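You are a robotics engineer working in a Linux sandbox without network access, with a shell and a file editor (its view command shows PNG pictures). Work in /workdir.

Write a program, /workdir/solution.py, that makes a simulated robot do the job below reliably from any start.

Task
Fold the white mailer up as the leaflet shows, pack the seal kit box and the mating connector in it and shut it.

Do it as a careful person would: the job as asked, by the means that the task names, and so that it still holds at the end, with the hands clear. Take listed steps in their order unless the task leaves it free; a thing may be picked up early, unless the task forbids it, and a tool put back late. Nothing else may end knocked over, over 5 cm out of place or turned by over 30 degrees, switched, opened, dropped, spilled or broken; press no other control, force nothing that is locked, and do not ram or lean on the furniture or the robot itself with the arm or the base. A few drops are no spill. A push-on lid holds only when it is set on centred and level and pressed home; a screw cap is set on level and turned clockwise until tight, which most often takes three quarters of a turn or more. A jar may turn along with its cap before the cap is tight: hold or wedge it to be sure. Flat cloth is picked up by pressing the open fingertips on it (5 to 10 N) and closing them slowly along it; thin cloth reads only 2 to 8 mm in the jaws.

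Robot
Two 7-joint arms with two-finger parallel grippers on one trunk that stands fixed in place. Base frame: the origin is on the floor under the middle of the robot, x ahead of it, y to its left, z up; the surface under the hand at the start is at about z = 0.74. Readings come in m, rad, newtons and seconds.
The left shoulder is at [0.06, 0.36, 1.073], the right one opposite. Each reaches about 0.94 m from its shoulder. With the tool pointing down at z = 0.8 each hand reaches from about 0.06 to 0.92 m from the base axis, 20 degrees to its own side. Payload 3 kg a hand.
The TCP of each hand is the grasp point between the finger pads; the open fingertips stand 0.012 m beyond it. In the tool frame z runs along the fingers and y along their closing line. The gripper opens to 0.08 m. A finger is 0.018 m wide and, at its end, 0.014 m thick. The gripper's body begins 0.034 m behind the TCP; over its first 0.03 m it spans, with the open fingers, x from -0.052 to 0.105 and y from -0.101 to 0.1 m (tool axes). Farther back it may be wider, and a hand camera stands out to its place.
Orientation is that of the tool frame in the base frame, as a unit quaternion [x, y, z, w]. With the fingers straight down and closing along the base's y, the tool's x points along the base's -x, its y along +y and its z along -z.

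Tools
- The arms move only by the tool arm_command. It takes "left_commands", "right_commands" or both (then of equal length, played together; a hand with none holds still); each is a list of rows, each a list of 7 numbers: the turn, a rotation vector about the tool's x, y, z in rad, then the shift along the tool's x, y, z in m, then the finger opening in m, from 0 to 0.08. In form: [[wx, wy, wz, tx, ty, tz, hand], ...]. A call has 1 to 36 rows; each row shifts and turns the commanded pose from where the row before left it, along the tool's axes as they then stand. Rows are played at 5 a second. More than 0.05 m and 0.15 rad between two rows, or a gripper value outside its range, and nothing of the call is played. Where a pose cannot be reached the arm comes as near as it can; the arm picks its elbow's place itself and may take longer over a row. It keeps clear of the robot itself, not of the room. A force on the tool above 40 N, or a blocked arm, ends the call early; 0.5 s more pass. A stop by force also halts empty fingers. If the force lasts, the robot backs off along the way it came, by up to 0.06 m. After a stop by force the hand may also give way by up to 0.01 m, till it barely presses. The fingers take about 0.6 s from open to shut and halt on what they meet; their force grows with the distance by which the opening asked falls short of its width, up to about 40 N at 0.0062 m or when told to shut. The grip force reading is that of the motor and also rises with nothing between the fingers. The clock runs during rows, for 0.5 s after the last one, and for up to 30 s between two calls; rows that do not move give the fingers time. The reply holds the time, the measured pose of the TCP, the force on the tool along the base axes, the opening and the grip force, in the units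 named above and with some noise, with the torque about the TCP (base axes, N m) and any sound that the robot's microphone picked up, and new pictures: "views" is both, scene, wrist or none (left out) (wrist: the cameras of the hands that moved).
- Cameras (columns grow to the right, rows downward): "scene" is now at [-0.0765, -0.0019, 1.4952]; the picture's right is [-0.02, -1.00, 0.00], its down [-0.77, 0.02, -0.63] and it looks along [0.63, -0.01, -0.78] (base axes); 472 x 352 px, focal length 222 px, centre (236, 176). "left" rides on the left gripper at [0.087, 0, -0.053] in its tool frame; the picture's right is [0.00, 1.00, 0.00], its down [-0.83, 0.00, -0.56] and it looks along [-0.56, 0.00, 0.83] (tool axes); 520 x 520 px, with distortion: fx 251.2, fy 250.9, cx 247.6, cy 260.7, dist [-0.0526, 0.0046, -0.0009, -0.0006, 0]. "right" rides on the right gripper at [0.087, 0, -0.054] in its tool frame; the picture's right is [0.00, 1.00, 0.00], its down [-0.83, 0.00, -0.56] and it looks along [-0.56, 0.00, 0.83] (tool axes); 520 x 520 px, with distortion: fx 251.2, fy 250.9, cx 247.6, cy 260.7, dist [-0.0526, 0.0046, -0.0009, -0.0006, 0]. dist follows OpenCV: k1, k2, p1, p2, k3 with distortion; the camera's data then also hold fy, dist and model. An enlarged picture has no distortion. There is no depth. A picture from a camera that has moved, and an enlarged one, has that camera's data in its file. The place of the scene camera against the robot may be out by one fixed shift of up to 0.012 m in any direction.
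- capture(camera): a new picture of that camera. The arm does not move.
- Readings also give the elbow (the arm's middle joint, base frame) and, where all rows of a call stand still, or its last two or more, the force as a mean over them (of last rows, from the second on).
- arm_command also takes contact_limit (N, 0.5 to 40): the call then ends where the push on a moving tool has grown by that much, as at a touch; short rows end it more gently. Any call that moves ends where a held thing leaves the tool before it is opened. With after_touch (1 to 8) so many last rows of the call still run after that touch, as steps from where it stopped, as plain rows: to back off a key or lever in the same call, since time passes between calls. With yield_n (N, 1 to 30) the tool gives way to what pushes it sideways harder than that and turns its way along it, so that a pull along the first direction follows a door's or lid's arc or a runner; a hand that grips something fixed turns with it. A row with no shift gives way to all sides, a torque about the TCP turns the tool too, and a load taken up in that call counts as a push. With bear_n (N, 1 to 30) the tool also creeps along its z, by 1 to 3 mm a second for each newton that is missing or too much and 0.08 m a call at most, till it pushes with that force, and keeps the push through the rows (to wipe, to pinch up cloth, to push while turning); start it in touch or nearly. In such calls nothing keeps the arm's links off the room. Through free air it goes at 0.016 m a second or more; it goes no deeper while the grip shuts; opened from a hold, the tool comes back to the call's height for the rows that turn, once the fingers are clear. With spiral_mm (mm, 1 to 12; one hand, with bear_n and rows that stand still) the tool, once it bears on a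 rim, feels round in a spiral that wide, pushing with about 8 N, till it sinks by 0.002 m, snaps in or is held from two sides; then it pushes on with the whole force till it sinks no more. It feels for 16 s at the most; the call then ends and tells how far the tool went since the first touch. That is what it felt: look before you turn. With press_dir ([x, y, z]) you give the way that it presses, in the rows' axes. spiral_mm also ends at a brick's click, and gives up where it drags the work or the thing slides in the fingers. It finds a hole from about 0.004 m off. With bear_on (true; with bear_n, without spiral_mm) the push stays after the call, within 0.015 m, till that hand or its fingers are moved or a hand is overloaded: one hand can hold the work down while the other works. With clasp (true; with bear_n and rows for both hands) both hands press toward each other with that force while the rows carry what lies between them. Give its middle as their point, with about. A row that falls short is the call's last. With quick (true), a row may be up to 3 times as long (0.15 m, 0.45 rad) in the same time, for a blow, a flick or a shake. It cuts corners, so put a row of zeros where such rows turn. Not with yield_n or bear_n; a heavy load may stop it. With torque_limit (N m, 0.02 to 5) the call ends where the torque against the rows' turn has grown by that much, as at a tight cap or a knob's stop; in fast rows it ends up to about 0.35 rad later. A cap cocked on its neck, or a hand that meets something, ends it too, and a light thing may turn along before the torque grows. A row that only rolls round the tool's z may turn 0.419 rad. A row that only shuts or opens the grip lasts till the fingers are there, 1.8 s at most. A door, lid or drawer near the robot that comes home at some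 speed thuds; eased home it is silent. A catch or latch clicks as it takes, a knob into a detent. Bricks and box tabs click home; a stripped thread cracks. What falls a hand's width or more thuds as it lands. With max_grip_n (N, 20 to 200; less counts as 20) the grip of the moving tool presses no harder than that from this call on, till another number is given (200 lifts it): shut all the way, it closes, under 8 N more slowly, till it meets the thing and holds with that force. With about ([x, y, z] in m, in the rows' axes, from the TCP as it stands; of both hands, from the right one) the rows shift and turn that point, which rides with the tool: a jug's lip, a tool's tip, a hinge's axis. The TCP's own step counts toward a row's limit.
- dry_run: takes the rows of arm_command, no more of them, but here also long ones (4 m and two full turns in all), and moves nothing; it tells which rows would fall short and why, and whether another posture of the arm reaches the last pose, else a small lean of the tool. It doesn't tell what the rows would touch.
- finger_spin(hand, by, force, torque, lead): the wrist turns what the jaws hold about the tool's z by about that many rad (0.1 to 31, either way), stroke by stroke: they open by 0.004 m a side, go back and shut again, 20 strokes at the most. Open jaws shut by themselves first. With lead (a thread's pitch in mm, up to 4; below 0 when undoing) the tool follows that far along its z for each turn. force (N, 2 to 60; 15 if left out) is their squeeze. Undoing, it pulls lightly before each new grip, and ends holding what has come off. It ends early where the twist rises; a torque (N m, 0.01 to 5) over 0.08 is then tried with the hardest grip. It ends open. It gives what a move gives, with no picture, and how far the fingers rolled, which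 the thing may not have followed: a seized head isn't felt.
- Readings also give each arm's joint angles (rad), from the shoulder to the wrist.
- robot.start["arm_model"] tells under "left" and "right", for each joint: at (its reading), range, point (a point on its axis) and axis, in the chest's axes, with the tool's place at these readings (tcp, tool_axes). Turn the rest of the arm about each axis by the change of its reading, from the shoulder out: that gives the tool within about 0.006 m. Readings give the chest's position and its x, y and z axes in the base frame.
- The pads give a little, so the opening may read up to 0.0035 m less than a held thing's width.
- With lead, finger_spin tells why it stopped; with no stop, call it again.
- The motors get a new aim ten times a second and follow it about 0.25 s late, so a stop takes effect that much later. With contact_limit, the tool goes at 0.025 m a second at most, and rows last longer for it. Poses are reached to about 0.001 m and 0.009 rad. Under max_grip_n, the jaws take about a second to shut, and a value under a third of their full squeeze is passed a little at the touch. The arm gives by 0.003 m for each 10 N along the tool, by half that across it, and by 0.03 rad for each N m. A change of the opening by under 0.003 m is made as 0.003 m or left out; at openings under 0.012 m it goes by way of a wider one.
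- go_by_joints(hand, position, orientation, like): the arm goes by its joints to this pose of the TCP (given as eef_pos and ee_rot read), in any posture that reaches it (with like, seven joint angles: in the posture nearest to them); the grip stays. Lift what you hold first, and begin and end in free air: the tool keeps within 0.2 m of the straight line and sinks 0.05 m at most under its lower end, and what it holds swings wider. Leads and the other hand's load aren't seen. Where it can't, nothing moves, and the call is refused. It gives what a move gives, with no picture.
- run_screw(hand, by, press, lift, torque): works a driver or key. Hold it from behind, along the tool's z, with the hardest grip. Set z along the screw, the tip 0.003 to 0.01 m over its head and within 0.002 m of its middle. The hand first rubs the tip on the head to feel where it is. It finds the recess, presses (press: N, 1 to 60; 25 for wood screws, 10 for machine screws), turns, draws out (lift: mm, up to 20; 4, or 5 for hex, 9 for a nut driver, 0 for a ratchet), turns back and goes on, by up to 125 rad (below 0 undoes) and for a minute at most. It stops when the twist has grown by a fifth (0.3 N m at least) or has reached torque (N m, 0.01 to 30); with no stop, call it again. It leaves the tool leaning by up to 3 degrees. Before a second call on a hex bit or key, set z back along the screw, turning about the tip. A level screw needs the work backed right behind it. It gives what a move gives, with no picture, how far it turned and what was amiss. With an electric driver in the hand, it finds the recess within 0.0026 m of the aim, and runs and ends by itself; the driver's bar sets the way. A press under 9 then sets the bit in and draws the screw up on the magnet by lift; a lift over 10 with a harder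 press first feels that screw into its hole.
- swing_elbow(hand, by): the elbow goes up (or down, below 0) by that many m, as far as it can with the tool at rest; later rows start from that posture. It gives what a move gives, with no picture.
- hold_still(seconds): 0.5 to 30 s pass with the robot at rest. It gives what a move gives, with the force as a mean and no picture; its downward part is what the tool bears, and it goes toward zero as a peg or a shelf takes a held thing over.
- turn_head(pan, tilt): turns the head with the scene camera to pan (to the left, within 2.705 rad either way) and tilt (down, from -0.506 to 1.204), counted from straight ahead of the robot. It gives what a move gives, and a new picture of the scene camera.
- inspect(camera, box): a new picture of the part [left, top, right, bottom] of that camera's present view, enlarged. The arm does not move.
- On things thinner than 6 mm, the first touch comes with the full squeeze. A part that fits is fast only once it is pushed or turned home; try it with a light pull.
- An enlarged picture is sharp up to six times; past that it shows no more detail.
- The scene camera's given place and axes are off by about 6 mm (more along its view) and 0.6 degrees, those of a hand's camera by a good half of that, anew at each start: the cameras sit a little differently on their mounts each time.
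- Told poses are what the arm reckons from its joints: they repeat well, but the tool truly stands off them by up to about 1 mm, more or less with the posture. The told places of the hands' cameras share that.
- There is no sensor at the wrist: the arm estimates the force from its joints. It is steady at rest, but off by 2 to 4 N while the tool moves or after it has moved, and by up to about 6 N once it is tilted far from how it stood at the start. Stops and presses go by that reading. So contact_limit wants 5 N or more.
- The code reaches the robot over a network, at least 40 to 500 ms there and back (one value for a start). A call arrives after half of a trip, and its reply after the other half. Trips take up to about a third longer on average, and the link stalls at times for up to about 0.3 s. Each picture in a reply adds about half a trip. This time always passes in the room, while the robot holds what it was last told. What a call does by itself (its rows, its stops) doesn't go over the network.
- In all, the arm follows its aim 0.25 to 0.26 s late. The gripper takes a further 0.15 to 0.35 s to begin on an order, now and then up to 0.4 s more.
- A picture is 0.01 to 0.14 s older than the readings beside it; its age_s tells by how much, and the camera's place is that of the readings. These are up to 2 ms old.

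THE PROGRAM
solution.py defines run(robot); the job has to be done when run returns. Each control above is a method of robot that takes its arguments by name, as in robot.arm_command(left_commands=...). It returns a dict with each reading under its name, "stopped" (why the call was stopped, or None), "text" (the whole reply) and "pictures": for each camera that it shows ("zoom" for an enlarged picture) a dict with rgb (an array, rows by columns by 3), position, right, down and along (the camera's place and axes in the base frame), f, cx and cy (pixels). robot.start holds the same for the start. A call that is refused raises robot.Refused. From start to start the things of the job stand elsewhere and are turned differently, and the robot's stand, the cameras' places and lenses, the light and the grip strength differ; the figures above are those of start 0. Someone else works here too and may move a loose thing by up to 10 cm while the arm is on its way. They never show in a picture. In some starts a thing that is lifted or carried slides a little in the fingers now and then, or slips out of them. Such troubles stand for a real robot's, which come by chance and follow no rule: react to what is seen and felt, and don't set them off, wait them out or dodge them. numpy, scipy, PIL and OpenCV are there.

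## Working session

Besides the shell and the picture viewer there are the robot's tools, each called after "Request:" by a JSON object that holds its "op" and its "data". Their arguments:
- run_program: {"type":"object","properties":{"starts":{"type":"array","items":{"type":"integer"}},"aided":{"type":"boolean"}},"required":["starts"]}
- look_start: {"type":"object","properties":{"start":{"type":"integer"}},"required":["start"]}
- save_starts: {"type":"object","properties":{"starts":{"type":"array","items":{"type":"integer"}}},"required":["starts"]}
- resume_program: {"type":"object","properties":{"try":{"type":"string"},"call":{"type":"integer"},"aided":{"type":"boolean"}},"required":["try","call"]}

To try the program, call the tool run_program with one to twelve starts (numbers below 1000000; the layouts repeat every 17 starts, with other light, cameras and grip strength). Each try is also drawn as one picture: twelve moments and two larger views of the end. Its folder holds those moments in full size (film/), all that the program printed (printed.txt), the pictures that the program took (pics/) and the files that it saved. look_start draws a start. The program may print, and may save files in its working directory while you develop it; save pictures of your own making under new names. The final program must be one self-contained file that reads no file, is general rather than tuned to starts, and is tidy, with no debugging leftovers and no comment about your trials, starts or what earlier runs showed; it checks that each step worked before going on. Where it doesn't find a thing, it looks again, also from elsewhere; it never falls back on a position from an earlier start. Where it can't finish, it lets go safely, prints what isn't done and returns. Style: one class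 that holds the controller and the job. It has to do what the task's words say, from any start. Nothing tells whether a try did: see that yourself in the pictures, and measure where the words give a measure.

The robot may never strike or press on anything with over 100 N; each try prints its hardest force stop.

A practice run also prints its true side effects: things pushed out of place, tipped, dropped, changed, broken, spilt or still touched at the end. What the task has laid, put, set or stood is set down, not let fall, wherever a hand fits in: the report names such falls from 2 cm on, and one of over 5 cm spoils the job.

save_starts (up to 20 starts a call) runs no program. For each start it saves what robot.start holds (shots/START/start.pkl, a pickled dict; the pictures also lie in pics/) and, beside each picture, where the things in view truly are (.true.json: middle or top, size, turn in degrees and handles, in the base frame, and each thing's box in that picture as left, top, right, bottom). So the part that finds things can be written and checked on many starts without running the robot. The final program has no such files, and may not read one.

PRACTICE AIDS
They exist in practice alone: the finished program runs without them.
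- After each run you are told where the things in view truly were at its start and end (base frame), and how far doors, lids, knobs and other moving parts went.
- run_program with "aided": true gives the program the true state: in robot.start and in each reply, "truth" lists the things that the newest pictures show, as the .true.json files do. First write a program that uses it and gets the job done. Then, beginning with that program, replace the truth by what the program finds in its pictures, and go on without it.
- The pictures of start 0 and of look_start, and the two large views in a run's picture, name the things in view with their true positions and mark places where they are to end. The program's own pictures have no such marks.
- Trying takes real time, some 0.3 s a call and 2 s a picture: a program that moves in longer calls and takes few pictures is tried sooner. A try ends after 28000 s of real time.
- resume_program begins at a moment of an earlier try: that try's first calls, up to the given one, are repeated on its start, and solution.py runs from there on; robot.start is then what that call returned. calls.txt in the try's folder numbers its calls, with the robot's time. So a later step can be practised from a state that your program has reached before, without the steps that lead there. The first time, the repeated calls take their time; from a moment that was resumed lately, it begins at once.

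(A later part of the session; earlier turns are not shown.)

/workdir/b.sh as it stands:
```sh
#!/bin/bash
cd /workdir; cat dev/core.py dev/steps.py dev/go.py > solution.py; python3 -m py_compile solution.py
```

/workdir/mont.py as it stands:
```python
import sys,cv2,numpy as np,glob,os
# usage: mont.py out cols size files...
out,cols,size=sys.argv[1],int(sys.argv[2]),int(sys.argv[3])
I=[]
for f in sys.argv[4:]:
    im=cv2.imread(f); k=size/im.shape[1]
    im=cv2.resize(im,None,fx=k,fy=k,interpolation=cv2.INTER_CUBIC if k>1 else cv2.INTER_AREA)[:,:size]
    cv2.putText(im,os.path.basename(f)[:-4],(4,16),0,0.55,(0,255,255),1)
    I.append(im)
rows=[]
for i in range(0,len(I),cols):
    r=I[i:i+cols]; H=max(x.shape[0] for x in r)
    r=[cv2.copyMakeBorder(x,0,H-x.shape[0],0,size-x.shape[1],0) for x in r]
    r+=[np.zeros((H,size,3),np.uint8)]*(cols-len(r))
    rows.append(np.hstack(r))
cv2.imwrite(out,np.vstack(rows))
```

```bash
cd /workdir && cat dev/core.py dev/steps.py dev/go.py
```

```text
import numpy as np, cv2
from scipy.spatial.transform import Rotation
np.set_printoptions(precision=2, suppress=True, linewidth=200)
TABLE = 740.0
CARD = 3.0
ROLL = {'left': 130, 'right': 230}

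# Corners of the gripper's body, its side box and its camera, in the tool frame.
HULL = np.array([(x, y, z) for xs, w, zs in (((-20, 20), 100, (-34, -107)), ((-52,), 15, (-43, -80)), ((108,), 15, (-48, -82)))
                 for x in xs for y in (-w, w) for z in zs], float)

def turn(axis, degrees):
    return Rotation.from_euler(axis, degrees, degrees=True).as_matrix()

def rigid(R=np.eye(3), p=(0, 0, 0)):
    T = np.eye(4); T[:3, :3] = R; T[:3, 3] = p
    return T

def shift(x, y, z):
    return rigid(p=(x, y, z))

def about(axis, degrees, point):
    R = turn(axis, degrees)
    return rigid(R, np.array(point) - R @ point)

def apply(T, P):
    return np.asarray(P, float) @ T[:3, :3].T + T[:3, 3]

def tool(camera, lean=0, toward=0):
    """Fingers down with the camera at azimuth `camera`, then the wrist leant toward azimuth `toward`."""
    return turn('z', toward) @ turn('y', lean) @ turn('z', camera - toward) @ np.diag([1., -1, -1])

def place(R, point, at=(0, 0, 12)):
    """Tool pose with orientation R that puts the tool's point `at` on `point`."""
    return rigid(R, np.array(point, float) - R @ np.array(at, float))

def lean_and_roll(R, middle):
    """Split an orientation into a lean (rotation vector) and the camera's azimuth nearest to `middle`."""
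    axis = np.cross((0, 0, -1), R[:, 2])
    lean = axis / max(np.linalg.norm(axis), 1e-9) * np.arctan2(np.linalg.norm(axis), -R[2, 2])
    camera = Rotation.from_rotvec(-lean).apply(R[:, 0])
    return np.r_[np.degrees(lean), middle + wrap(np.degrees(np.arctan2(camera[1], camera[0])) - middle)]

def yaw_of(T):
    return np.degrees(np.arctan2(T[1, 1], T[0, 1])) - 90

def wrap(a):
    return (a + 180) % 360 - 180

def sin(a): return np.sin(np.radians(a))
def cos(a): return np.cos(np.radians(a))

class Trouble(Exception):
    pass

class Base:
    def __init__(self, robot):
        self.robot = robot
        self.last = robot.start
        self.aim, self.gap, self.roll = {}, {}, dict(left=130, right=230)
        for h in ('left', 'right'):
            self.aim[h] = self.pose(h)
            self.gap[h] = float(np.clip(1000 * self.last[h + '_opening'], 0, 80))
        self.box = np.eye(4)
        self.T = {}
        self.note(robot.start)

    def pose(self, h):
        return rigid(Rotation.from_quat(self.last[h + '_ee_rot']).as_matrix(), 1000 * np.array(self.last[h + '_eef_pos']))

    def note(self, r):
        if 'left_eef_pos' in r: self.last = r
        for t in r.get('truth') or []: self.T[t['name'].replace('white mailer ', '')] = t
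        self.seen = [t['name'].replace('white mailer ', '') for t in r.get('truth') or []]
        return r

    def world(self, T, frame=None):
        """Pose given in the mailer's frame -> base frame; a mirrored frame mirrors the hand too."""
        W = (self.box if frame is None else frame) @ T
        return W @ np.diag([1., -1, 1, 1]) if np.linalg.det(W) < 0 else W

    def local(self, W):
        T = np.linalg.inv(self.box) @ W
        return T @ np.diag([1., -1, 1, 1]) if np.linalg.det(T) < 0 else T

    def move(self, paths, speed=100, spin=35, frame=None, tag='', strict=True, **options):
        """paths: hand -> list of waypoints; a waypoint is a pose, an opening in mm, (pose, opening) or None (wait)."""
        rows = {h: [] for h in paths}
        for i in range(max(map(len, paths.values()))):
            legs, count = {}, 1
            for h, path in paths.items():
                way = path[i] if i < len(path) else None
                goal, gap = way if isinstance(way, tuple) else (way, None) if isinstance(way, np.ndarray) else (None, way)
                goal = self.aim[h] if goal is None else self.world(goal, frame)
                start = np.r_[self.aim[h][:3, 3], lean_and_roll(self.aim[h][:3, :3], self.roll[h])]
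                end = np.r_[goal[:3, 3], lean_and_roll(goal[:3, :3], start[6])]
                if abs(end[6] - start[6]) > 45:
                    end[3:] = lean_and_roll(goal[:3, :3], ROLL[h])
                legs[h], self.roll[h], change = (start, end), end[6], end - start
                turned = np.linalg.norm(change[3:6]) + abs(change[6])
                count = max(count, int(np.ceil(5 * max(np.linalg.norm(change[:3]) / speed, turned / spin) - 1e-6)))
                if gap is not None: self.gap[h] = gap
            for h, (start, goal) in legs.items():
                for state in np.linspace(start, goal, count + 1)[1:]:
                    pose = rigid(Rotation.from_rotvec(np.radians(state[3:6])).as_matrix() @ tool(state[6]), state[:3])
                    if apply(pose, HULL)[:, 2].min() < TABLE - 2:
                        raise Trouble('the hand would meet the table')
                    step = np.linalg.inv(self.aim[h]) @ pose
                    rows[h].append([*map(float, Rotation.from_matrix(step[:3, :3]).as_rotvec()), *map(float, step[:3, 3] / 1000), self.gap[h] / 1000])
                    self.aim[h] = pose
        total = len(next(iter(rows.values())))
        views = options.pop('views', None)
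        for first in range(0, total, 36):
            if views and first + 36 >= total: options['views'] = views
            r = self.note(self.robot.arm_command(**{h + '_commands': rows[h][first:first + 36] for h in rows}, **options))
            short = 'out of reach' in r['text']
            if r['stopped'] or short: break
        self.report(tag, paths, r)
        if r['stopped'] or short:
            for h in (('left', 'right') if r['stopped'] else paths): self.aim[h] = self.pose(h)
            if strict: raise Trouble(r['stopped'] or 'out of reach')
        return r

    def wait(self, s):
        return self.note(self.robot.hold_still(seconds=s))

    # ---- development only
    def angles(self):
        return ' '.join(''.join(w[0] for w in k.split()) + ('' if len(k.split()) > 1 else k[1:]) + '=%.1f' % self.T[k]['now'] for k in sorted(self.seen) if 'now' in self.T[k] and abs(self.T[k]['now']) > 2)

    def report(self, tag, hands, r):
        known = ('time_s', 'left_', 'right_', 'chest', 'head', 'left joints', 'right joints', 'stops so far')
        extra = [l for l in r['text'].split('\n') if not l.startswith(known) or 'out of reach' in l]
        if not tag and not extra: return
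        out = f"[{r['time_s']:.0f}] {tag}"
        M = self.box[:3, :3]
        for h in hands:
            P = self.pose(h)
            out += f" {h[0]}: e={np.round(M.T @ (P[:3, 3] - self.aim[h][:3, 3]), 1)} F={np.round(M.T @ r[h + '_ft_force']).astype(int)} g={r[h + '_opening'] * 1000:.1f}"
        print(out, '|', self.angles(), self.off(), *extra)

    PIV = {'back wall': (0, 54), 'front wall': (0, -54), 'left outer wall': (-88.2, 0), 'right outer wall': (88.2, 0)}
    def true_box(self):
        m = self.T['white mailer']
        A, Q = [(0, 0)], [m['centre'][:2]]
        for k in self.seen:
            if k in self.PIV: A.append(self.PIV[k]); Q.append(self.T[k]['pivot'][:2])
        A = np.array(A, float); Q = np.array(Q) * 1000; a = A - A.mean(0); q = Q - Q.mean(0)
        th = np.degrees(np.arctan2((a[:, 0] * q[:, 1] - a[:, 1] * q[:, 0]).sum(), (a * q).sum())) if len(A) > 2 else m['yaw']
        R = turn('z', th)
        return rigid(R, [*(Q.mean(0) - R[:2, :2] @ A.mean(0)), TABLE]) @ np.diag([self.mirror, 1, 1, 1])

    def off(self):
        if 'white mailer' not in self.seen: return ''
        D = np.linalg.inv(self.box) @ self.true_box(); m = self.T['white mailer']
        return f"off({D[0, 3]:.0f},{D[1, 3]:.0f},{yaw_of(D):.0f})" + (f" z={m['centre'][2] * 1000 - 741.5:.0f} tilt={m['tilt']}" if m['tilt'] else '')

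    def peek(self, point=(0, 0, 30), half=60):
        if not hasattr(self, 'scene'):
            self.scene = self.robot.capture(camera='scene')['pictures']['scene']
        c = self.scene; d = apply(self.box, point) / 1000 - c['position']
        u = c['cx'] + c['f'] * (d @ c['right']) / (d @ c['along']); v = c['cy'] + c['f'] * (d @ c['down']) / (d @ c['along'])
        self.note(self.robot.inspect(camera='scene', box=[int(u - half), int(v - half * .75), int(u + half), int(v + half * .75)]))
        print('    peek', self.angles(), self.off())

    def joints(self):
        print('    q', np.array(self.last['left_joint angles']), np.array(self.last['right_joint angles']))

def main(job, steps):
    try:
        steps(job)
    except Trouble as e:
        print('TROUBLE', e); job.joints()
        job.peek(half=110)
    print(' ' * 2500)
WORLD = np.eye(4)
EDGE = (-9, 0, 12)      # the fingertips' edge away from the camera
NEAR = (9, 0, 12)       # the fingertips' edge on the camera's side

TIP = np.array([[x, y, 0] for x in (-9, 9) for y in (-14.3, 14.3)])
PAD = (0, 40, 12)       # the tip of one pad with the jaws wide open

class Job(Base):
    def choose(self, mirror):
        self.mirror = mirror
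        self.first, self.second = ('left', 'right') if mirror > 0 else ('right', 'left')

    def swap(self):
        self.choose(-self.mirror)
        self.box = self.box @ np.diag([-1., 1, 1, 1])

    def locate(self):
        self.note(self.robot.capture(camera='scene'))
        self.box = self.true_box()

    def drag_to(self, goal):
        centre = (0, 50, 0)
        for _ in range(8):
            self.locate()
            here, there = apply(self.box, centre), apply(goal, centre)
            angle = wrap(yaw_of(goal) - yaw_of(self.box))
            print('drag', there - here, angle)
            if abs(angle) < 4 and np.linalg.norm(there - here) < 12: return
            angle = np.clip(angle * 1.1, -70, 70)
            paths = {}
            for h, side in (('left', 90), ('right', -90)):
                R = tool(side, 16, side)
                def at(t, z):
                    a = side + angle * (t - 0.5)
                    return place(R, here + (there - here) * t * 1.1 + [105 * cos(a), 105 * sin(a), z], NEAR)
                paths[h] = [at(0, 40), at(0, 8), at(0, -0.5), None] + [at(t, -0.5) for t in np.linspace(0, 1, 7)[1:]] + [at(1, 40)]
            self.move({h: [(p[0], 0), p[1]] for h, p in paths.items()}, 200, 40, frame=WORLD)
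            self.move({h: p[2:-1] for h, p in paths.items()}, 20, frame=WORLD, tag='drag')
            self.move({h: p[-1:] for h, p in paths.items()}, frame=WORLD)

    def front_wall(self):
        A, B = self.first, self.second
        x = -30
        hold = tool(-90, 47, 90)
        def lifter(angle, radius, lean):
            return place(tool(0, lean, -90), (x, 54 - radius * cos(angle), 0.5 + radius * sin(angle)), PAD)
        self.move({A: [(shift(0, 0, 60) @ lifter(0, 182, 3), 80)], B: [(place(hold, (x, 108, 60), EDGE), 80)]}, 200, 40)
        self.move({A: [shift(0, 0, 8) @ lifter(0, 180, 3)], B: [place(hold, (x, 108, 8), EDGE)]})
        self.move({A: [lifter(0, 180, 3), None], B: [place(hold, (x, 108, -2.5), EDGE), None]}, 25, tag='hold')
        self.move({A: [lifter(0, 168, 3), None]}, 20, tag='engage')
        self.move({A: [lifter(a, 168 - a / 15, 3 - a / 2) for a in range(3, 37, 3)]}, 50, tag='lift')
        self.move({A: [lifter(a, r, 3 - a / 2) for a, r in ((30, 167), (24, 168), (18, 170), (14, 174), (12, 186))]}, 50, tag='ease')
        self.move({A: [lifter(4.5, 186, 44), lifter(4.2, 160, 44)]}, 50, tag='under')
        self.move({A: [lifter(a, r, lean) for a, r, lean in ((10, 157, 48), (19, 153, 54))]}, 40, tag='raise')
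        self.box = self.box @ shift(0, 4, 0)
        def grip(base, wall, lift=0):
            return shift(0, 0, lift) @ about('x', -base, (0, 54, 1.5)) @ about('x', -wall, (0, -54, 1.5)) @ place(tool(0, 90, -90), (x, -54 - 51, 1.5))
        self.move({A: [grip(32, 4), 0, None, None, None]}, 30, tag='grip')
        self.move({B: [place(hold, (x, 108, 15), EDGE), place(hold, (x, 260, 200), EDGE)]}, 150)
        self.move({A: [grip(24, 20), grip(12, 40), grip(0, 58, 1)] + [grip(0, a, 1) for a in range(70, 131, 10)]}, 60, tag='over')
        for a in (133, 136):
            self.move({A: [grip(0, a, 1), None]}, 20, 10, tag='over')
        self.wait(30)
        self.move({A: [grip(0, a, 1) for a in range(130, 79, -10)]}, 60, tag='back')
        return grip(0, 80, 1)

    def carry(self, hand, held, goal):
        """Slide the mailer to the frame `goal` with the hand that grips it at `held`."""
        start, angle = self.box, wrap(yaw_of(goal) - yaw_of(self.box))
        path = []
        for t in np.linspace(0, 1, 7)[1:]:
            frame = rigid(turn('z', angle * t) @ start[:3, :3], start[:3, 3] + (goal[:3, 3] - start[:3, 3]) * t)
            path.append(self.world(held, frame))
        self.move({hand: path}, 80, 30, frame=WORLD, tag='carry')
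        self.box = frame

    def back_wall(self):
        A, B = self.first, self.second
        hold = tool(180, 24, 180)
        def pusher(angle, x=None):
            s = 192
            depth, lean = np.interp(angle, (8, 30), (60, 36)), np.interp(angle, (8, 30, 90, 140), (44, 65, 65, 50))
            clear = np.interp(angle, (0, 45, 90, 140), (15, 16, 10.5, 10))
            return place(tool(-90, lean, 0), (x or depth, 54 + s * cos(angle) + clear * sin(angle), 1.5 + s * sin(angle) - clear * cos(angle)), (0, -40, 12))
        self.move({A: [(place(hold, (-174, 0, 90), NEAR), 80)], B: [(shift(0, 0, 100) @ pusher(8, 100), 80)]}, 200, 40)
        self.move({A: [place(hold, (-174, 0, 20), NEAR)]})
        self.move({A: [place(hold, (-174, 0, -3), NEAR), None]}, 25, tag='hold')
        self.move({B: [pusher(7.5, 100), pusher(7.5)]}, 80, tag='under')
        for first, last in ((15, 60), (70, 100), (110, 130), (135, 140), (143, 146)):
            self.move({B: [pusher(a) for a in np.linspace(first, last, 4)], A: [None]}, 80, tag='push %d' % last)
        self.peek((0, 0, 60), 70); self.joints()
        self.wait(30)
        self.move({B: [pusher(a) for a in np.linspace(145, 70, 8)]}, 80, tag='back')
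        self.move({B: [pusher(70, 160)], A: [place(hold, (-190, 0, 100), NEAR)]}, tag='free')
        self.peek((0, 0, 80), 70)

    def wall_grip(self, wall=88, x=-55, tilt=25, depth=48):
        return about('x', -wall, (0, -54, 1.5)) @ place(turn('z', -tilt) @ tool(180, 90, -90), (x, -54 - depth, 1.5))

    def take_front_wall(self, hand, wall=79):
        self.move({hand: [(shift(0, 0, 60) @ self.wall_grip(wall), 45)]}, 200, 40)
        self.move({hand: [self.wall_grip(wall), 0, None, None, None, self.wall_grip(88), None]}, 60, tag='take')

    def ear_pusher(self, R, end, wall, angle, height, radius=40):
        """Shut fingers, turned as R, touching the outside of an ear that is folded by `angle`."""
        ear = about('x', end * wall, (0, end * 54, 1.5)) @ about('y', -angle, (85, 0, 1.5))
        out = -ear[:3, 2]
        reach = (TIP @ R.T @ out).min()
        return place(R, apply(ear, (85 + radius, end * (54 + height), 0)) - out * reach)

    def ears(self, hand, wall):
        def low(angle):
            azimuth = np.interp(angle, (0, 45), (15, 0))
            return self.ear_pusher(tool(azimuth + 180, np.interp(angle, (45, 90), (62, 50)), azimuth), 1, 87, angle, 36)
        def back(angle):
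            return self.ear_pusher(tool(-90, 25, -70), 1, wall, angle, 24)
        def front(angle):
            return self.ear_pusher(tool(-90, 20, 0), -1, 87, angle, 30)
        start = shift(0, 16, 0) @ low(0)
        self.move({hand: [(shift(60, 0, 70) @ start, 0), shift(30, 0, 10) @ start, start]}, 150, 40)
        self.move({hand: [low(a) for a in (0, 15, 30, 45, 60, 75, 90, 98, 106)]}, 50, tag='ear')
        self.move({hand: [low(a) for a in (90, 70, 50)] + [shift(50, 0, 20) @ low(50), shift(30, -30, 60) @ back(30), back(30)]}, 80, tag='free')
        self.move({hand: [back(a) for a in np.linspace(45, 150, 10)] + [None]}, 50, tag='crease'); self.peek((50, 0, 40), 45)
        self.wait(15)
        self.move({hand: [back(a) for a in (135, 115, 95, 75)] + [shift(10, 0, 70) @ back(75), shift(0, -12, 70) @ front(0), shift(0, -12, 0) @ front(0)]}, 80, tag='free')
        self.move({hand: [front(a) for a in np.linspace(0, 152, 14)] + [None]}, 50, tag='crease'); self.peek((50, 0, 40), 45)
        self.wait(15)
        self.move({hand: [front(a) for a in (135, 115, 95, 75)] + [shift(40, 0, 70) @ front(75)]}, 80, tag='free')

    def raise_back_wall(self, hand):
        R = tool(180, 62, 0)
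        self.move({hand: [place(R, (175, 40, 150)), place(R, (175, 125, 125)), place(R, (116, 125, 120))]}, 120, 40)
        self.move({hand: [place(R, (116, 58, 125)), None]}, 40, tag='upright')
        self.move({hand: [place(R, (116, 100, 122)), place(R, (175, 100, 122))]}, 40, tag='free')

    def side_wall(self, holder, hand):
        def pusher(fold, over=0, gap=0, lean=45, radius=112, roll=90):
            panel = about('y', -fold, (88.2, 0, 1.5)) @ about('y', -over, (155, 0, 1.5))
            reach = gap / 2 + 14.3
            corner = (9, 0, 12) if roll == 0 else (0, reach, 12) if roll == 90 else (9, reach, 12)
            return place(tool(180 + roll, lean, 0), apply(panel, (88.2 + radius, -8, 0)), corner), gap
        def jaws(inner, outer):
            d = np.subtract(inner, outer); middle = np.add(inner, outer) / 2
            return place(tool(-90, np.degrees(np.arctan2(d[1], -d[0])), 0), (middle[0], -8, middle[1])), float(np.hypot(*d))
        under = pusher(8, lean=47, radius=120, roll=0)[0]
        self.move({holder: [about('y', -5, (-100, 0, 0)) @ self.wall_grip()], hand: [(shift(35, 0, 60) @ under, 0), shift(35, 0, 5) @ under]}, 120, 40)
        self.move({hand: [shift(25, 0, 0) @ under, under]}, 40, tag='under'); self.peek((100, 0, 40), 60)
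        self.move({holder: [self.wall_grip()], hand: [pusher(20, radius=116, roll=0)]}, 40, tag='down')
        self.move({hand: [pusher(30, roll=0), pusher(40, roll=0), pusher(50, roll=30), pusher(60, roll=60), pusher(72), pusher(82), pusher(90), pusher(90, 10)]}, 60, tag='up')
        self.move({hand: [pusher(90, 25, 20, 40), pusher(90, 40, 40, 35), pusher(90, 55, 56, 30)]}, 40, tag='over')
        roll = (((45, 82), (93, 54)), ((42, 68), (90.5, 40)), ((43, 50), (90.2, 32)), ((51.5, 33), (90, 28)), ((66, 28), (90, 27)), ((74, 27), (90, 27)), ((79, 25), (90, 25)))
        self.move({hand: [jaws(*r) for r in roll]}, 30, tag='roll', strict=False)
        clicks = 0
        for gap in (0, 11, 0, 11, 36, 0, 11, 0, 11, 36, 0, 11, 0, 11):
            r = self.move({hand: [gap] + [None] * 6}, tag='seat %d' % gap, strict=False, bear_n=20)
            print('      z=%.1f' % (self.local(self.pose(hand))[2, 3] - 12))
            clicks += r['text'].count('click')
            if clicks >= 2 and gap: break
        self.move({hand: [30, None, None, None]}, strict=False)
        self.aim[hand] = self.pose(hand)
        self.move({hand: [shift(0, 0, 70) @ self.local(self.aim[hand])]}, strict=False)
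        self.aim[hand] = self.pose(hand)
        self.peek((70, 0, 60), 45)

    def side_path(self):
        """Way to a grip on a side wall that passes outside the folded wing."""
        grip = place(tool(-90, 12, -90), (-85, -33, 48))
        return [shift(-50, -20, 110) @ grip, shift(-22, -2, 25) @ grip, shift(-22, 0, 0) @ grip, grip]

    def take_side_wall(self, hand):
        path = self.side_path()
        self.move({hand: [(path[0], 80)]}, 200, 50)
        self.move({hand: path[1:] + [0, None, None, None, None]}, 60, tag='take')

    def leave_side_wall(self, hand):
        self.move({hand: [80, None, None, None, None] + self.side_path()[-2::-1]}, 80, tag='leave')

    def let_go(self, hand, away=(-60, -40, 110)):
        here = self.local(self.aim[hand])
        self.move({hand: [36, None, None, here @ shift(0, 0, -40), shift(*away) @ here]}, 120)

    def lid_frame(self, lid):
        return about('x', 88.5, (0, 54, 1.5)) @ about('x', lid, (0, 119, 1.5))

    def tuck_path(self):
        way = ((88, 214, 0), (60, 213, 0), (27, 210, 0), (15, 202, 30), (8, 192, 50), (2, 178, 62), (-3, 163, 66), (2, 148, 62))
        return [(place(tool(0, 28, 0), (25, y + gap / 2, z), NEAR), gap) for y, z, gap in way]

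    def tuck(self, hand):
        path = self.tuck_path()
        self.move({hand: [(shift(60, 0, 60) @ path[0][0], 0), shift(0, 0, 30) @ path[0][0], path[0]]}, 150, 40)
        self.move({hand: path[1:5]}, 40, tag='tuck', strict=False); self.peek((0, 30, 150), 50)
        self.move({hand: path[5:]}, 40, tag='tuck', strict=False); self.peek((0, 30, 150), 50)
        self.wait(15)
        self.move({hand: path[-2:3:-1] + [shift(0, 0, 35) @ path[4][0], shift(110, 0, 35) @ path[4][0]]}, 60, tag='free', strict=False); self.peek((0, 30, 150), 50)

    def wing_pusher(self, angle):
        wing = self.lid_frame(np.interp(angle, (0, 15, 60, 110, 165), (0, 8, 5, -2, -7))) @ about('y', -angle, (77, 0, 1.5))
        azimuth = np.interp(angle, (0, 60, 165), (12, 0, -31))
        R, out = tool(azimuth + 180, 78, azimuth), -wing[:3, 2]
        return place(R, apply(wing, (77 + 43, 119 + 58, 0)) - out * (TIP @ R.T @ out).min())

    def wing(self, hand):
        start = shift(0, 16, 0) @ self.wing_pusher(0)
        self.move({hand: [(shift(70, 0, 30) @ start, 0), shift(35, 0, 0) @ start, start]}, 150, 40)
        for angles in ((0, 15, 30, 45, 60), (75, 90, 105, 120), (135, 150, 163)):
            self.move({hand: [self.wing_pusher(a) for a in angles]}, 50, tag='wing'); self.peek((0, 30, 120), 50)
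        self.wait(20)
        self.move({hand: [self.wing_pusher(a) for a in (150, 130, 110, 90, 75)] + [shift(60, 0, 10) @ self.wing_pusher(75)]}, 70, tag='free'); self.peek((0, 30, 120), 50)

    def lid_presser(self, lid, press=0):
        """Jaws wide open: one fingertip backs the box, the other lies on the lid."""
        heel = np.array((0, 54.7, 55))
        slope = 89 - lid
        above = (heel[1] - 53) * sin(slope) + (heel[2] - 66.5) * cos(slope) - 1.5 + press
        return place(tool(0, slope + np.degrees(np.arcsin(-above / 80)), 90), heel, (0, -40, 12))

    def tuck_pusher(self, lid, tuck, radius=44, off=0):
        """Fingertips spread across the outside of the flap."""
        flap = about('x', 90.5, (0, 54, 1.5)) @ about('x', lid, (0, 119, 1.5)) @ about('x', tuck, (0, 223.7, 1.5))
        return place(tool(90, np.clip(lid + tuck - 75, 40, 84), -90), apply(flap, (0, 223.7 + radius, -off)), EDGE)

    def shut(self, presser, pusher):
        start = self.tuck_pusher(0, 68, 40)
        self.move({pusher: [(shift(0, -60, 50) @ start, 40), shift(0, 0, 15) @ start], presser: [(shift(0, 130, 80) @ self.lid_presser(26), 80)]}, 150, 40)
        for stage in (((0, 68), (1, 88)), ((8, 88), (18, 84)), ((29, 80),)):
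            self.move({pusher: [self.tuck_pusher(*a, 40) for a in stage]}, 25, tag='lower'); self.peek((0, 0, 110), 60)
        if self.T['lid']['now'] < 20: raise Trouble('lid')
        self.move({presser: [shift(0, 50, 10) @ self.lid_presser(26), self.lid_presser(26)]}, 60, tag='brace'); self.peek((0, 0, 110), 60)
        for stage in (((34, 84, 40), (40, 93, 41)), ((45, 103, 42), (49, 111, 43)), ((53, 116, 44),), ((57, 115, 44),), ((61, 112, 42), (65, 108, 36))):
            self.move({pusher: [self.tuck_pusher(*a) for a in stage], presser: [self.lid_presser(a[0]) for a in stage]}, 25, tag='enter'); self.peek((0, 0, 90), 60)
        last = self.tuck_pusher(65, 108, 36)
        self.move({pusher: [shift(0, -25, 2) @ last, shift(0, -80, 60) @ last]}, 80, tag='off'); self.peek((0, 0, 90), 60)
        self.move({presser: [self.lid_presser(a) for a in (70, 76, 82)]}, 30, 15, tag='down'); self.peek((0, 0, 70), 50)
        for press in (0, 3, 6):
            self.move({presser: [self.lid_presser(89, press), None, None]}, 30, 15, tag='home %d' % press, strict=False); self.peek((0, 0, 70), 50)
        self.wait(20)
        top = self.lid_presser(89)
        self.move({presser: [shift(0, 2, 0) @ top, shift(0, 6, 60) @ top, shift(0, 120, 100) @ top]}, 40, tag='free'); self.peek((0, 0, 70), 50)
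        self.wait(30); self.peek((0, 0, 70), 50)
        self.wait(30); self.peek((0, 0, 70), 50)
def steps(j):
    j.choose(1); j.locate()
    j.box = rigid(turn('z', -90), (520, 20, TABLE))
    A, B = j.first, j.second
    j.gap[A] = 0
    j.move({A: [j.side_path()[-1]], B: [(place(tool(180, 30, -90), (480, -330, TABLE + 200)), 80) and None]})
    j.move({B: [(place(tool(180, 30, -90), (480, -330, TABLE + 200)), 80)]}, 150, 40, frame=WORLD); j.joints()
    j.carry(A, j.side_path()[-1], rigid(turn('z', -175), (510, 0, TABLE))); j.joints()
    j.leave_side_wall(A); j.joints()
    j.move({A: [place(tool(-90, 20, -90), (-60, -170, 200)), place(tool(90, 40, -90), (0, -130, 230))]}, 150, 50); j.joints()
    j.peek(); j.locate()
    j.shut(B, A); j.joints()
def run(robot): main(Job(robot), steps)
```

Request:
{"op": "resume_program", "data": {"try": "050_start12", "call": 202, "aided": true}}

```text
start 12: the program crashed; ended at 666 s after 6 calls; force stops 0; side effects: none; picture: runs/051_start12/film.png
truly, at the start (base frame, m): white mailer middle [0.43, -0.058, 0.741], turned -157.0 degrees; seal kit box middle [0.468, 0.414, 0.749], turned -141.0 degrees; white mailer inside top [0.432, -0.062, 0.743], turned -157.0 degrees; mating connector middle [0.389, -0.343, 0.75], turned 89.0 degrees; white mailer left lid wing middle [0.591, -0.176, 0.741], turned to 0.0 degrees (shut 90.0, open 0.0); white mailer tuck flap middle [0.53, -0.29, 0.741], turned to -0.0 degrees (shut 90.0, open 0.0); white mailer lid middle [0.498, -0.216, 0.741], turned to -0.0 degrees (shut 90.0, open 0.0); white mailer left front ear middle [0.497, 0.063, 0.741], turned to -0.0 degrees (shut 90.0, open 0.0); white mailer left back ear middle [0.564, -0.094, 0.741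], turned to 0.0 degrees (shut 90.0, open 0.0); white mailer left inner wall middle [0.607, 0.018, 0.741], turned to 0.0 degrees (shut 90.0, open 0.0); white mailer back wall middle [0.465, -0.138, 0.741], turned to -0.0 degrees (shut 90.0, open 0.0); white mailer left wall top middle [0.575, 0.004, 0.741], turned to 0.0 degrees (shut 90.0, open 0.0); white mailer right lid wing middle [0.406, -0.256, 0.741], turned to 0.0 degrees (shut 90.0, open 0.0); white mailer left outer wall middle [0.542, -0.011, 0.741], turned to -0.0 degrees (shut 90.0, open 0.0); white mailer front wall middle [0.396, 0.021, 0.741], turned to 0.0 degrees (shut 90.0, open 0.0); white mailer right back ear middle [0.364, -0.18, 0.741], turned to 0.0 degrees (shut 90.0, open 0.0)
truly, at the end (base frame, m): white mailer middle [0.509, 0.0, 0.741], turned -175.0 degrees; seal kit box middle [0.468, 0.414, 0.749], turned -141.0 degrees; white mailer inside top [0.51, -0.004, 0.743], turned -175.0 degrees; mating connector middle [0.389, -0.343, 0.75], turned 89.0 degrees; white mailer left lid wing middle [0.585, -0.025, 0.86], turned to 99.0 degrees (shut 90.0, open 0.0); white mailer left wall top middle [0.594, 0.008, 0.807], turned to 88.0 degrees (shut 90.0, open 0.0); white mailer left outer wall middle [0.597, 0.008, 0.774], turned to 89.6 degrees (shut 90.0, open 0.0); white mailer left inner wall middle [0.59, 0.008, 0.775], turned to 91.4 degrees (shut 90.0, open 0.0); white mailer tuck flap middle [0.512, -0.03, 0.923], turned to 67.5 degrees (shut 90.0, open 0.0); white mailer lid middle [0.514, -0.056, 0.859], turned to -0.8 degrees (shut 90.0, open 0.0); white mailer front wall middle [0.504, 0.054, 0.774], turned to 89.4 degrees (shut 90.0, open 0.0); white mailer back wall middle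 [0.514, -0.054, 0.774], turned to 89.4 degrees (shut 90.0, open 0.0); white mailer right lid wing middle [0.439, -0.039, 0.86], turned to 97.8 degrees (shut 90.0, open 0.0); mailer leaflet middle [0.87, 0.056, 0.873], turned -79.0 degrees; white mailer right wall top middle [0.424, -0.007, 0.807], turned to 88.2 degrees (shut 90.0, open 0.0); white mailer right front ear middle [0.422, 0.023, 0.773], turned to 89.5 degrees (shut 90.0, open 0.0)
truly, parts that move: white mailer left lid wing turns from 90 (shut) to 0 (open) degrees: 0 at the start, 0 to 104.5 on the way, 99 at the end; white mailer tuck flap turns from 90 (shut) to 0 (open) degrees: -0 at the start, -0 to 67.6 on the way, 67.5 at the end; white mailer lid turns from 90 (shut) to 0 (open) degrees: -0 at the start, -4.5 to 1.6 on the way, -0.8 at the end; white mailer left front ear turns from 90 (shut) to 0 (open) degrees: -0 at the start, -0 to 90 on the way, 89.5 at the end; white mailer left back ear turns from 90 (shut) to 0 (open) degrees: 0 at the start, 0 to 90 on the way, 89.5 at the end; white mailer left inner wall turns from 90 (shut) to 0 (open) degrees: 0 at the start, 0 to 91.4 on the way, 91.4 at the end; white mailer back wall turns from 90 (shut) to 0 (open) degrees: -0 at the start, -0 to 89.4 on the way, 89.4 at the end; white mailer left wall top turns from 90 (shut) to 0 (open) degrees: 0 at the start, 0 to 89.6 on the way, 88 at the end
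    q [ 0.33  0.39  0.12  2.44 -0.82  0.18  1.24] [ 0.12 -0.14 -0.22  2.59  0.67  0.86 -0.59]
[661] carry l: e=[-0.2 -0.3 -0. ] F=[0 0 3] g=9.6 | bw=89.4 fw=89.4 lbe=89.5 lfe=89.5 liw=91.3 llw=100.5 low=89.6 lwt=89.1 rfe=89.5 riw=91.2 tf=67.5 off(20,-11,-85)
    q [-0.28  0.84  0.78  1.98 -0.75  0.54 -0.55] [ 0.12 -0.14 -0.22  2.59  0.67  0.86 -0.59]
[666] leave l: e=[-0.7 -0.8 -0.6] F=[-2  1 -1] g=80.0 | bw=89.4 fw=89.4 lbe=89.5 lfe=89.5 liw=91.4 llw=99.0 low=89.6 lwt=88.0 rlw=97.8 tf=67.5 off(1,-0,0)
    q [-0.42  0.72  0.95  1.88 -0.56  0.77 -0.72] [ 0.12 -0.14 -0.22  2.59  0.67  0.86 -0.59]
Traceback (most recent call last):
  File "solution.py", line 429, in run
    def run(robot): main(Job(robot), steps)
                    ~~~~^^^^^^^^^^^^^^^^^^^
  File "solution.py", line 171, in main
    steps(job)
    ~~~~~^^^^^
  File "solution.py", line 426, in steps
    j.move({A: [place(tool(-90, 20, -90), (-60, -170, 200)), place(tool(90, 40, -90), (0, -130, 230))]}, 150, 50); j.joints()
    ~~~~~~^^^^^^^^^^^^^^^^^^^^^^^^^^^^^^^^^^^^^^^^^^^^^^^^^^^^^^^^^^^^^^^^^^^^^^^^^^^^^^^^^^^^^^^^^^^^^^^^^^^^^^^
  File "solution.py", line 115, in move
    r = self.note(self.robot.arm_command(**{h + '_commands': rows[h][first:first + 36] for h in rows}, **options))
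                  ~~~~~~~~~~~~~~~~~~~~~~^^^^^^^^^^^^^^^^^^^^^^^^^^^^^^^^^^^^^^^^^^^^^^^^^^^^^^^^^^^^^^^^^^^^^^^^^
Refused: row 6 steps farther than a row can; nothing moved
```

```bash
cd /workdir && sed -i 's/max(np.linalg.norm(change\[:3\]) \/ speed, turned \/ spin)/max(np.linalg.norm(change[:3]) \/ min(speed, 240), turned \/ min(spin, 42))/' dev/core.py && grep -n "min(spin" dev/core.py && ./b.sh && cat last.sh && tail -8 runs/051_start12/calls.txt
```

```text
101:                count = max(count, int(np.ceil(5 * max(np.linalg.norm(change[:3]) / min(speed, 240), turned / min(spin, 42)) - 1e-6)))
#!/bin/bash
# last.sh [cols size lines]: log of the newest run and a montage of its zoom pictures
d=$(ls -td runs/*/ | head -1); echo $d $(date +%T) calls: $(tail -1 $d/calls.txt | cut -c1-60)
grep -v '^\s*$' $d/printed.txt | sed -E "s/ [lr](be|fe|iw|ow|wt)=(8[789]|9[01])\.[0-9]//g" | cut -c1-330 | tail -${3:-70}
f=$(ls $d/pics/*zoom.png 2>/dev/null)
[ -n "$f" ] && python3 mont.py pics/a.png ${1:-3} ${2:-470} $f
200 647.4 s hold_still
201 651.1 s arm_command
202 651.3 s inspect
203 651.6 s capture
204 652.6 s arm_command
205 656.9 s arm_command
206 661.2 s arm_command
207 665.9 s arm_command
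```

Request:
{"op": "resume_program", "data": {"try": "050_start12", "call": 202, "aided": true}}

```text
start 12: the program ran to its end; ended at 794 s after 45 calls; force stops 0; side effects: none; picture: runs/052_start12/film.png
truly, at the start (base frame, m): white mailer middle [0.43, -0.058, 0.741], turned -157.0 degrees; seal kit box middle [0.468, 0.414, 0.749], turned -141.0 degrees; white mailer inside top [0.432, -0.062, 0.743], turned -157.0 degrees; mating connector middle [0.389, -0.343, 0.75], turned 89.0 degrees; white mailer left lid wing middle [0.591, -0.176, 0.741], turned to 0.0 degrees (shut 90.0, open 0.0); white mailer tuck flap middle [0.53, -0.29, 0.741], turned to -0.0 degrees (shut 90.0, open 0.0); white mailer lid middle [0.498, -0.216, 0.741], turned to -0.0 degrees (shut 90.0, open 0.0); white mailer left front ear middle [0.497, 0.063, 0.741], turned to -0.0 degrees (shut 90.0, open 0.0); white mailer left back ear middle [0.564, -0.094, 0.741], turned to 0.0 degrees (shut 90.0, open 0.0); white mailer left inner wall middle [0.607, 0.018, 0.741], turned to 0.0 degrees (shut 90.0, open 0.0); white mailer back wall middle [0.465, -0.138, 0.741], turned to -0.0 degrees (shut 90.0, open 0.0); white mailer left wall top middle [0.575, 0.004, 0.741], turned to 0.0 degrees (shut 90.0, open 0.0); white mailer right lid wing middle [0.406, -0.256, 0.741], turned to 0.0 degrees (shut 90.0, open 0.0); white mailer left outer wall middle [0.542, -0.011, 0.741], turned to -0.0 degrees (shut 90.0, open 0.0); white mailer front wall middle [0.396, 0.021, 0.741], turned to 0.0 degrees (shut 90.0, open 0.0); white mailer right back ear middle [0.364, -0.18, 0.741], turned to 0.0 degrees (shut 90.0, open 0.0)
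truly, at the end (base frame, m): white mailer middle [0.511, 0.007, 0.741], turned -175.0 degrees; seal kit box middle [0.468, 0.414, 0.749], turned -141.0 degrees; mating connector middle [0.389, -0.343, 0.75], turned 89.0 degrees; white mailer front wall middle [0.506, 0.061, 0.774], turned to 89.2 degrees (shut 90.0, open 0.0); white mailer tuck flap middle [0.506, 0.058, 0.773], turned to 88.2 degrees (shut 90.0, open 0.0); white mailer lid middle [0.511, 0.007, 0.804], turned to 91.4 degrees (shut 90.0, open 0.0); white mailer back wall middle [0.516, -0.046, 0.774], turned to 91.1 degrees (shut 90.0, open 0.0); white mailer left front ear middle [0.593, 0.045, 0.773], turned to 89.5 degrees (shut 90.0, open 0.0); white mailer right wall top middle [0.426, -0.001, 0.807], turned to 88.1 degrees (shut 90.0, open 0.0); white mailer left wall top middle [0.596, 0.014, 0.807], turned to 88.0 degrees (shut 90.0, open 0.0); white mailer right lid wing middle [0.437, -0.001, 0.78], turned to 97.8 degrees (shut 90.0, open 0.0); white mailer left lid wing middle [0.584, 0.012, 0.781], turned to 98.7 degrees (shut 90.0, open 0.0); white mailer right inner wall middle [0.43, 0.0, 0.775], turned to 91.2 degrees (shut 90.0, open 0.0); white mailer left inner wall middle [0.592, 0.014, 0.775], turned to 91.4 degrees (shut 90.0, open 0.0); white mailer right outer wall middle [0.423, -0.001, 0.774], turned to 89.6 degrees (shut 90.0, open 0.0); white mailer left outer wall middle [0.599, 0.015, 0.774], turned to 89.6 degrees (shut 90.0, open 0.0)
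truly, parts that move: white mailer left lid wing turns from 90 (shut) to 0 (open) degrees: 0 at the start, 0 to 100.4 on the way, 98.7 at the end; white mailer tuck flap turns from 90 (shut) to 0 (open) degrees: -0 at the start, -0 to 115.2 on the way, 88.2 at the end; white mailer lid turns from 90 (shut) to 0 (open) degrees: -0 at the start, -1.4 to 91.4 on the way, 91.4 at the end; white mailer left front ear turns from 90 (shut) to 0 (open) degrees: -0 at the start, -0 to 89.5 on the way, 89.5 at the end; white mailer left back ear turns from 90 (shut) to 0 (open) degrees: 0 at the start, 0 to 0 on the way, 0 at the end; white mailer left inner wall turns from 90 (shut) to 0 (open) degrees: 0 at the start, 0 to 91.4 on the way, 91.4 at the end; white mailer back wall turns from 90 (shut) to 0 (open) degrees: -0 at the start, -0 to 91.2 on the way, 91.1 at the end; white mailer left wall top turns from 90 (shut) to 0 (open) degrees: 0 at the start, 0 to 89.2 on the way, 88 at the end
```

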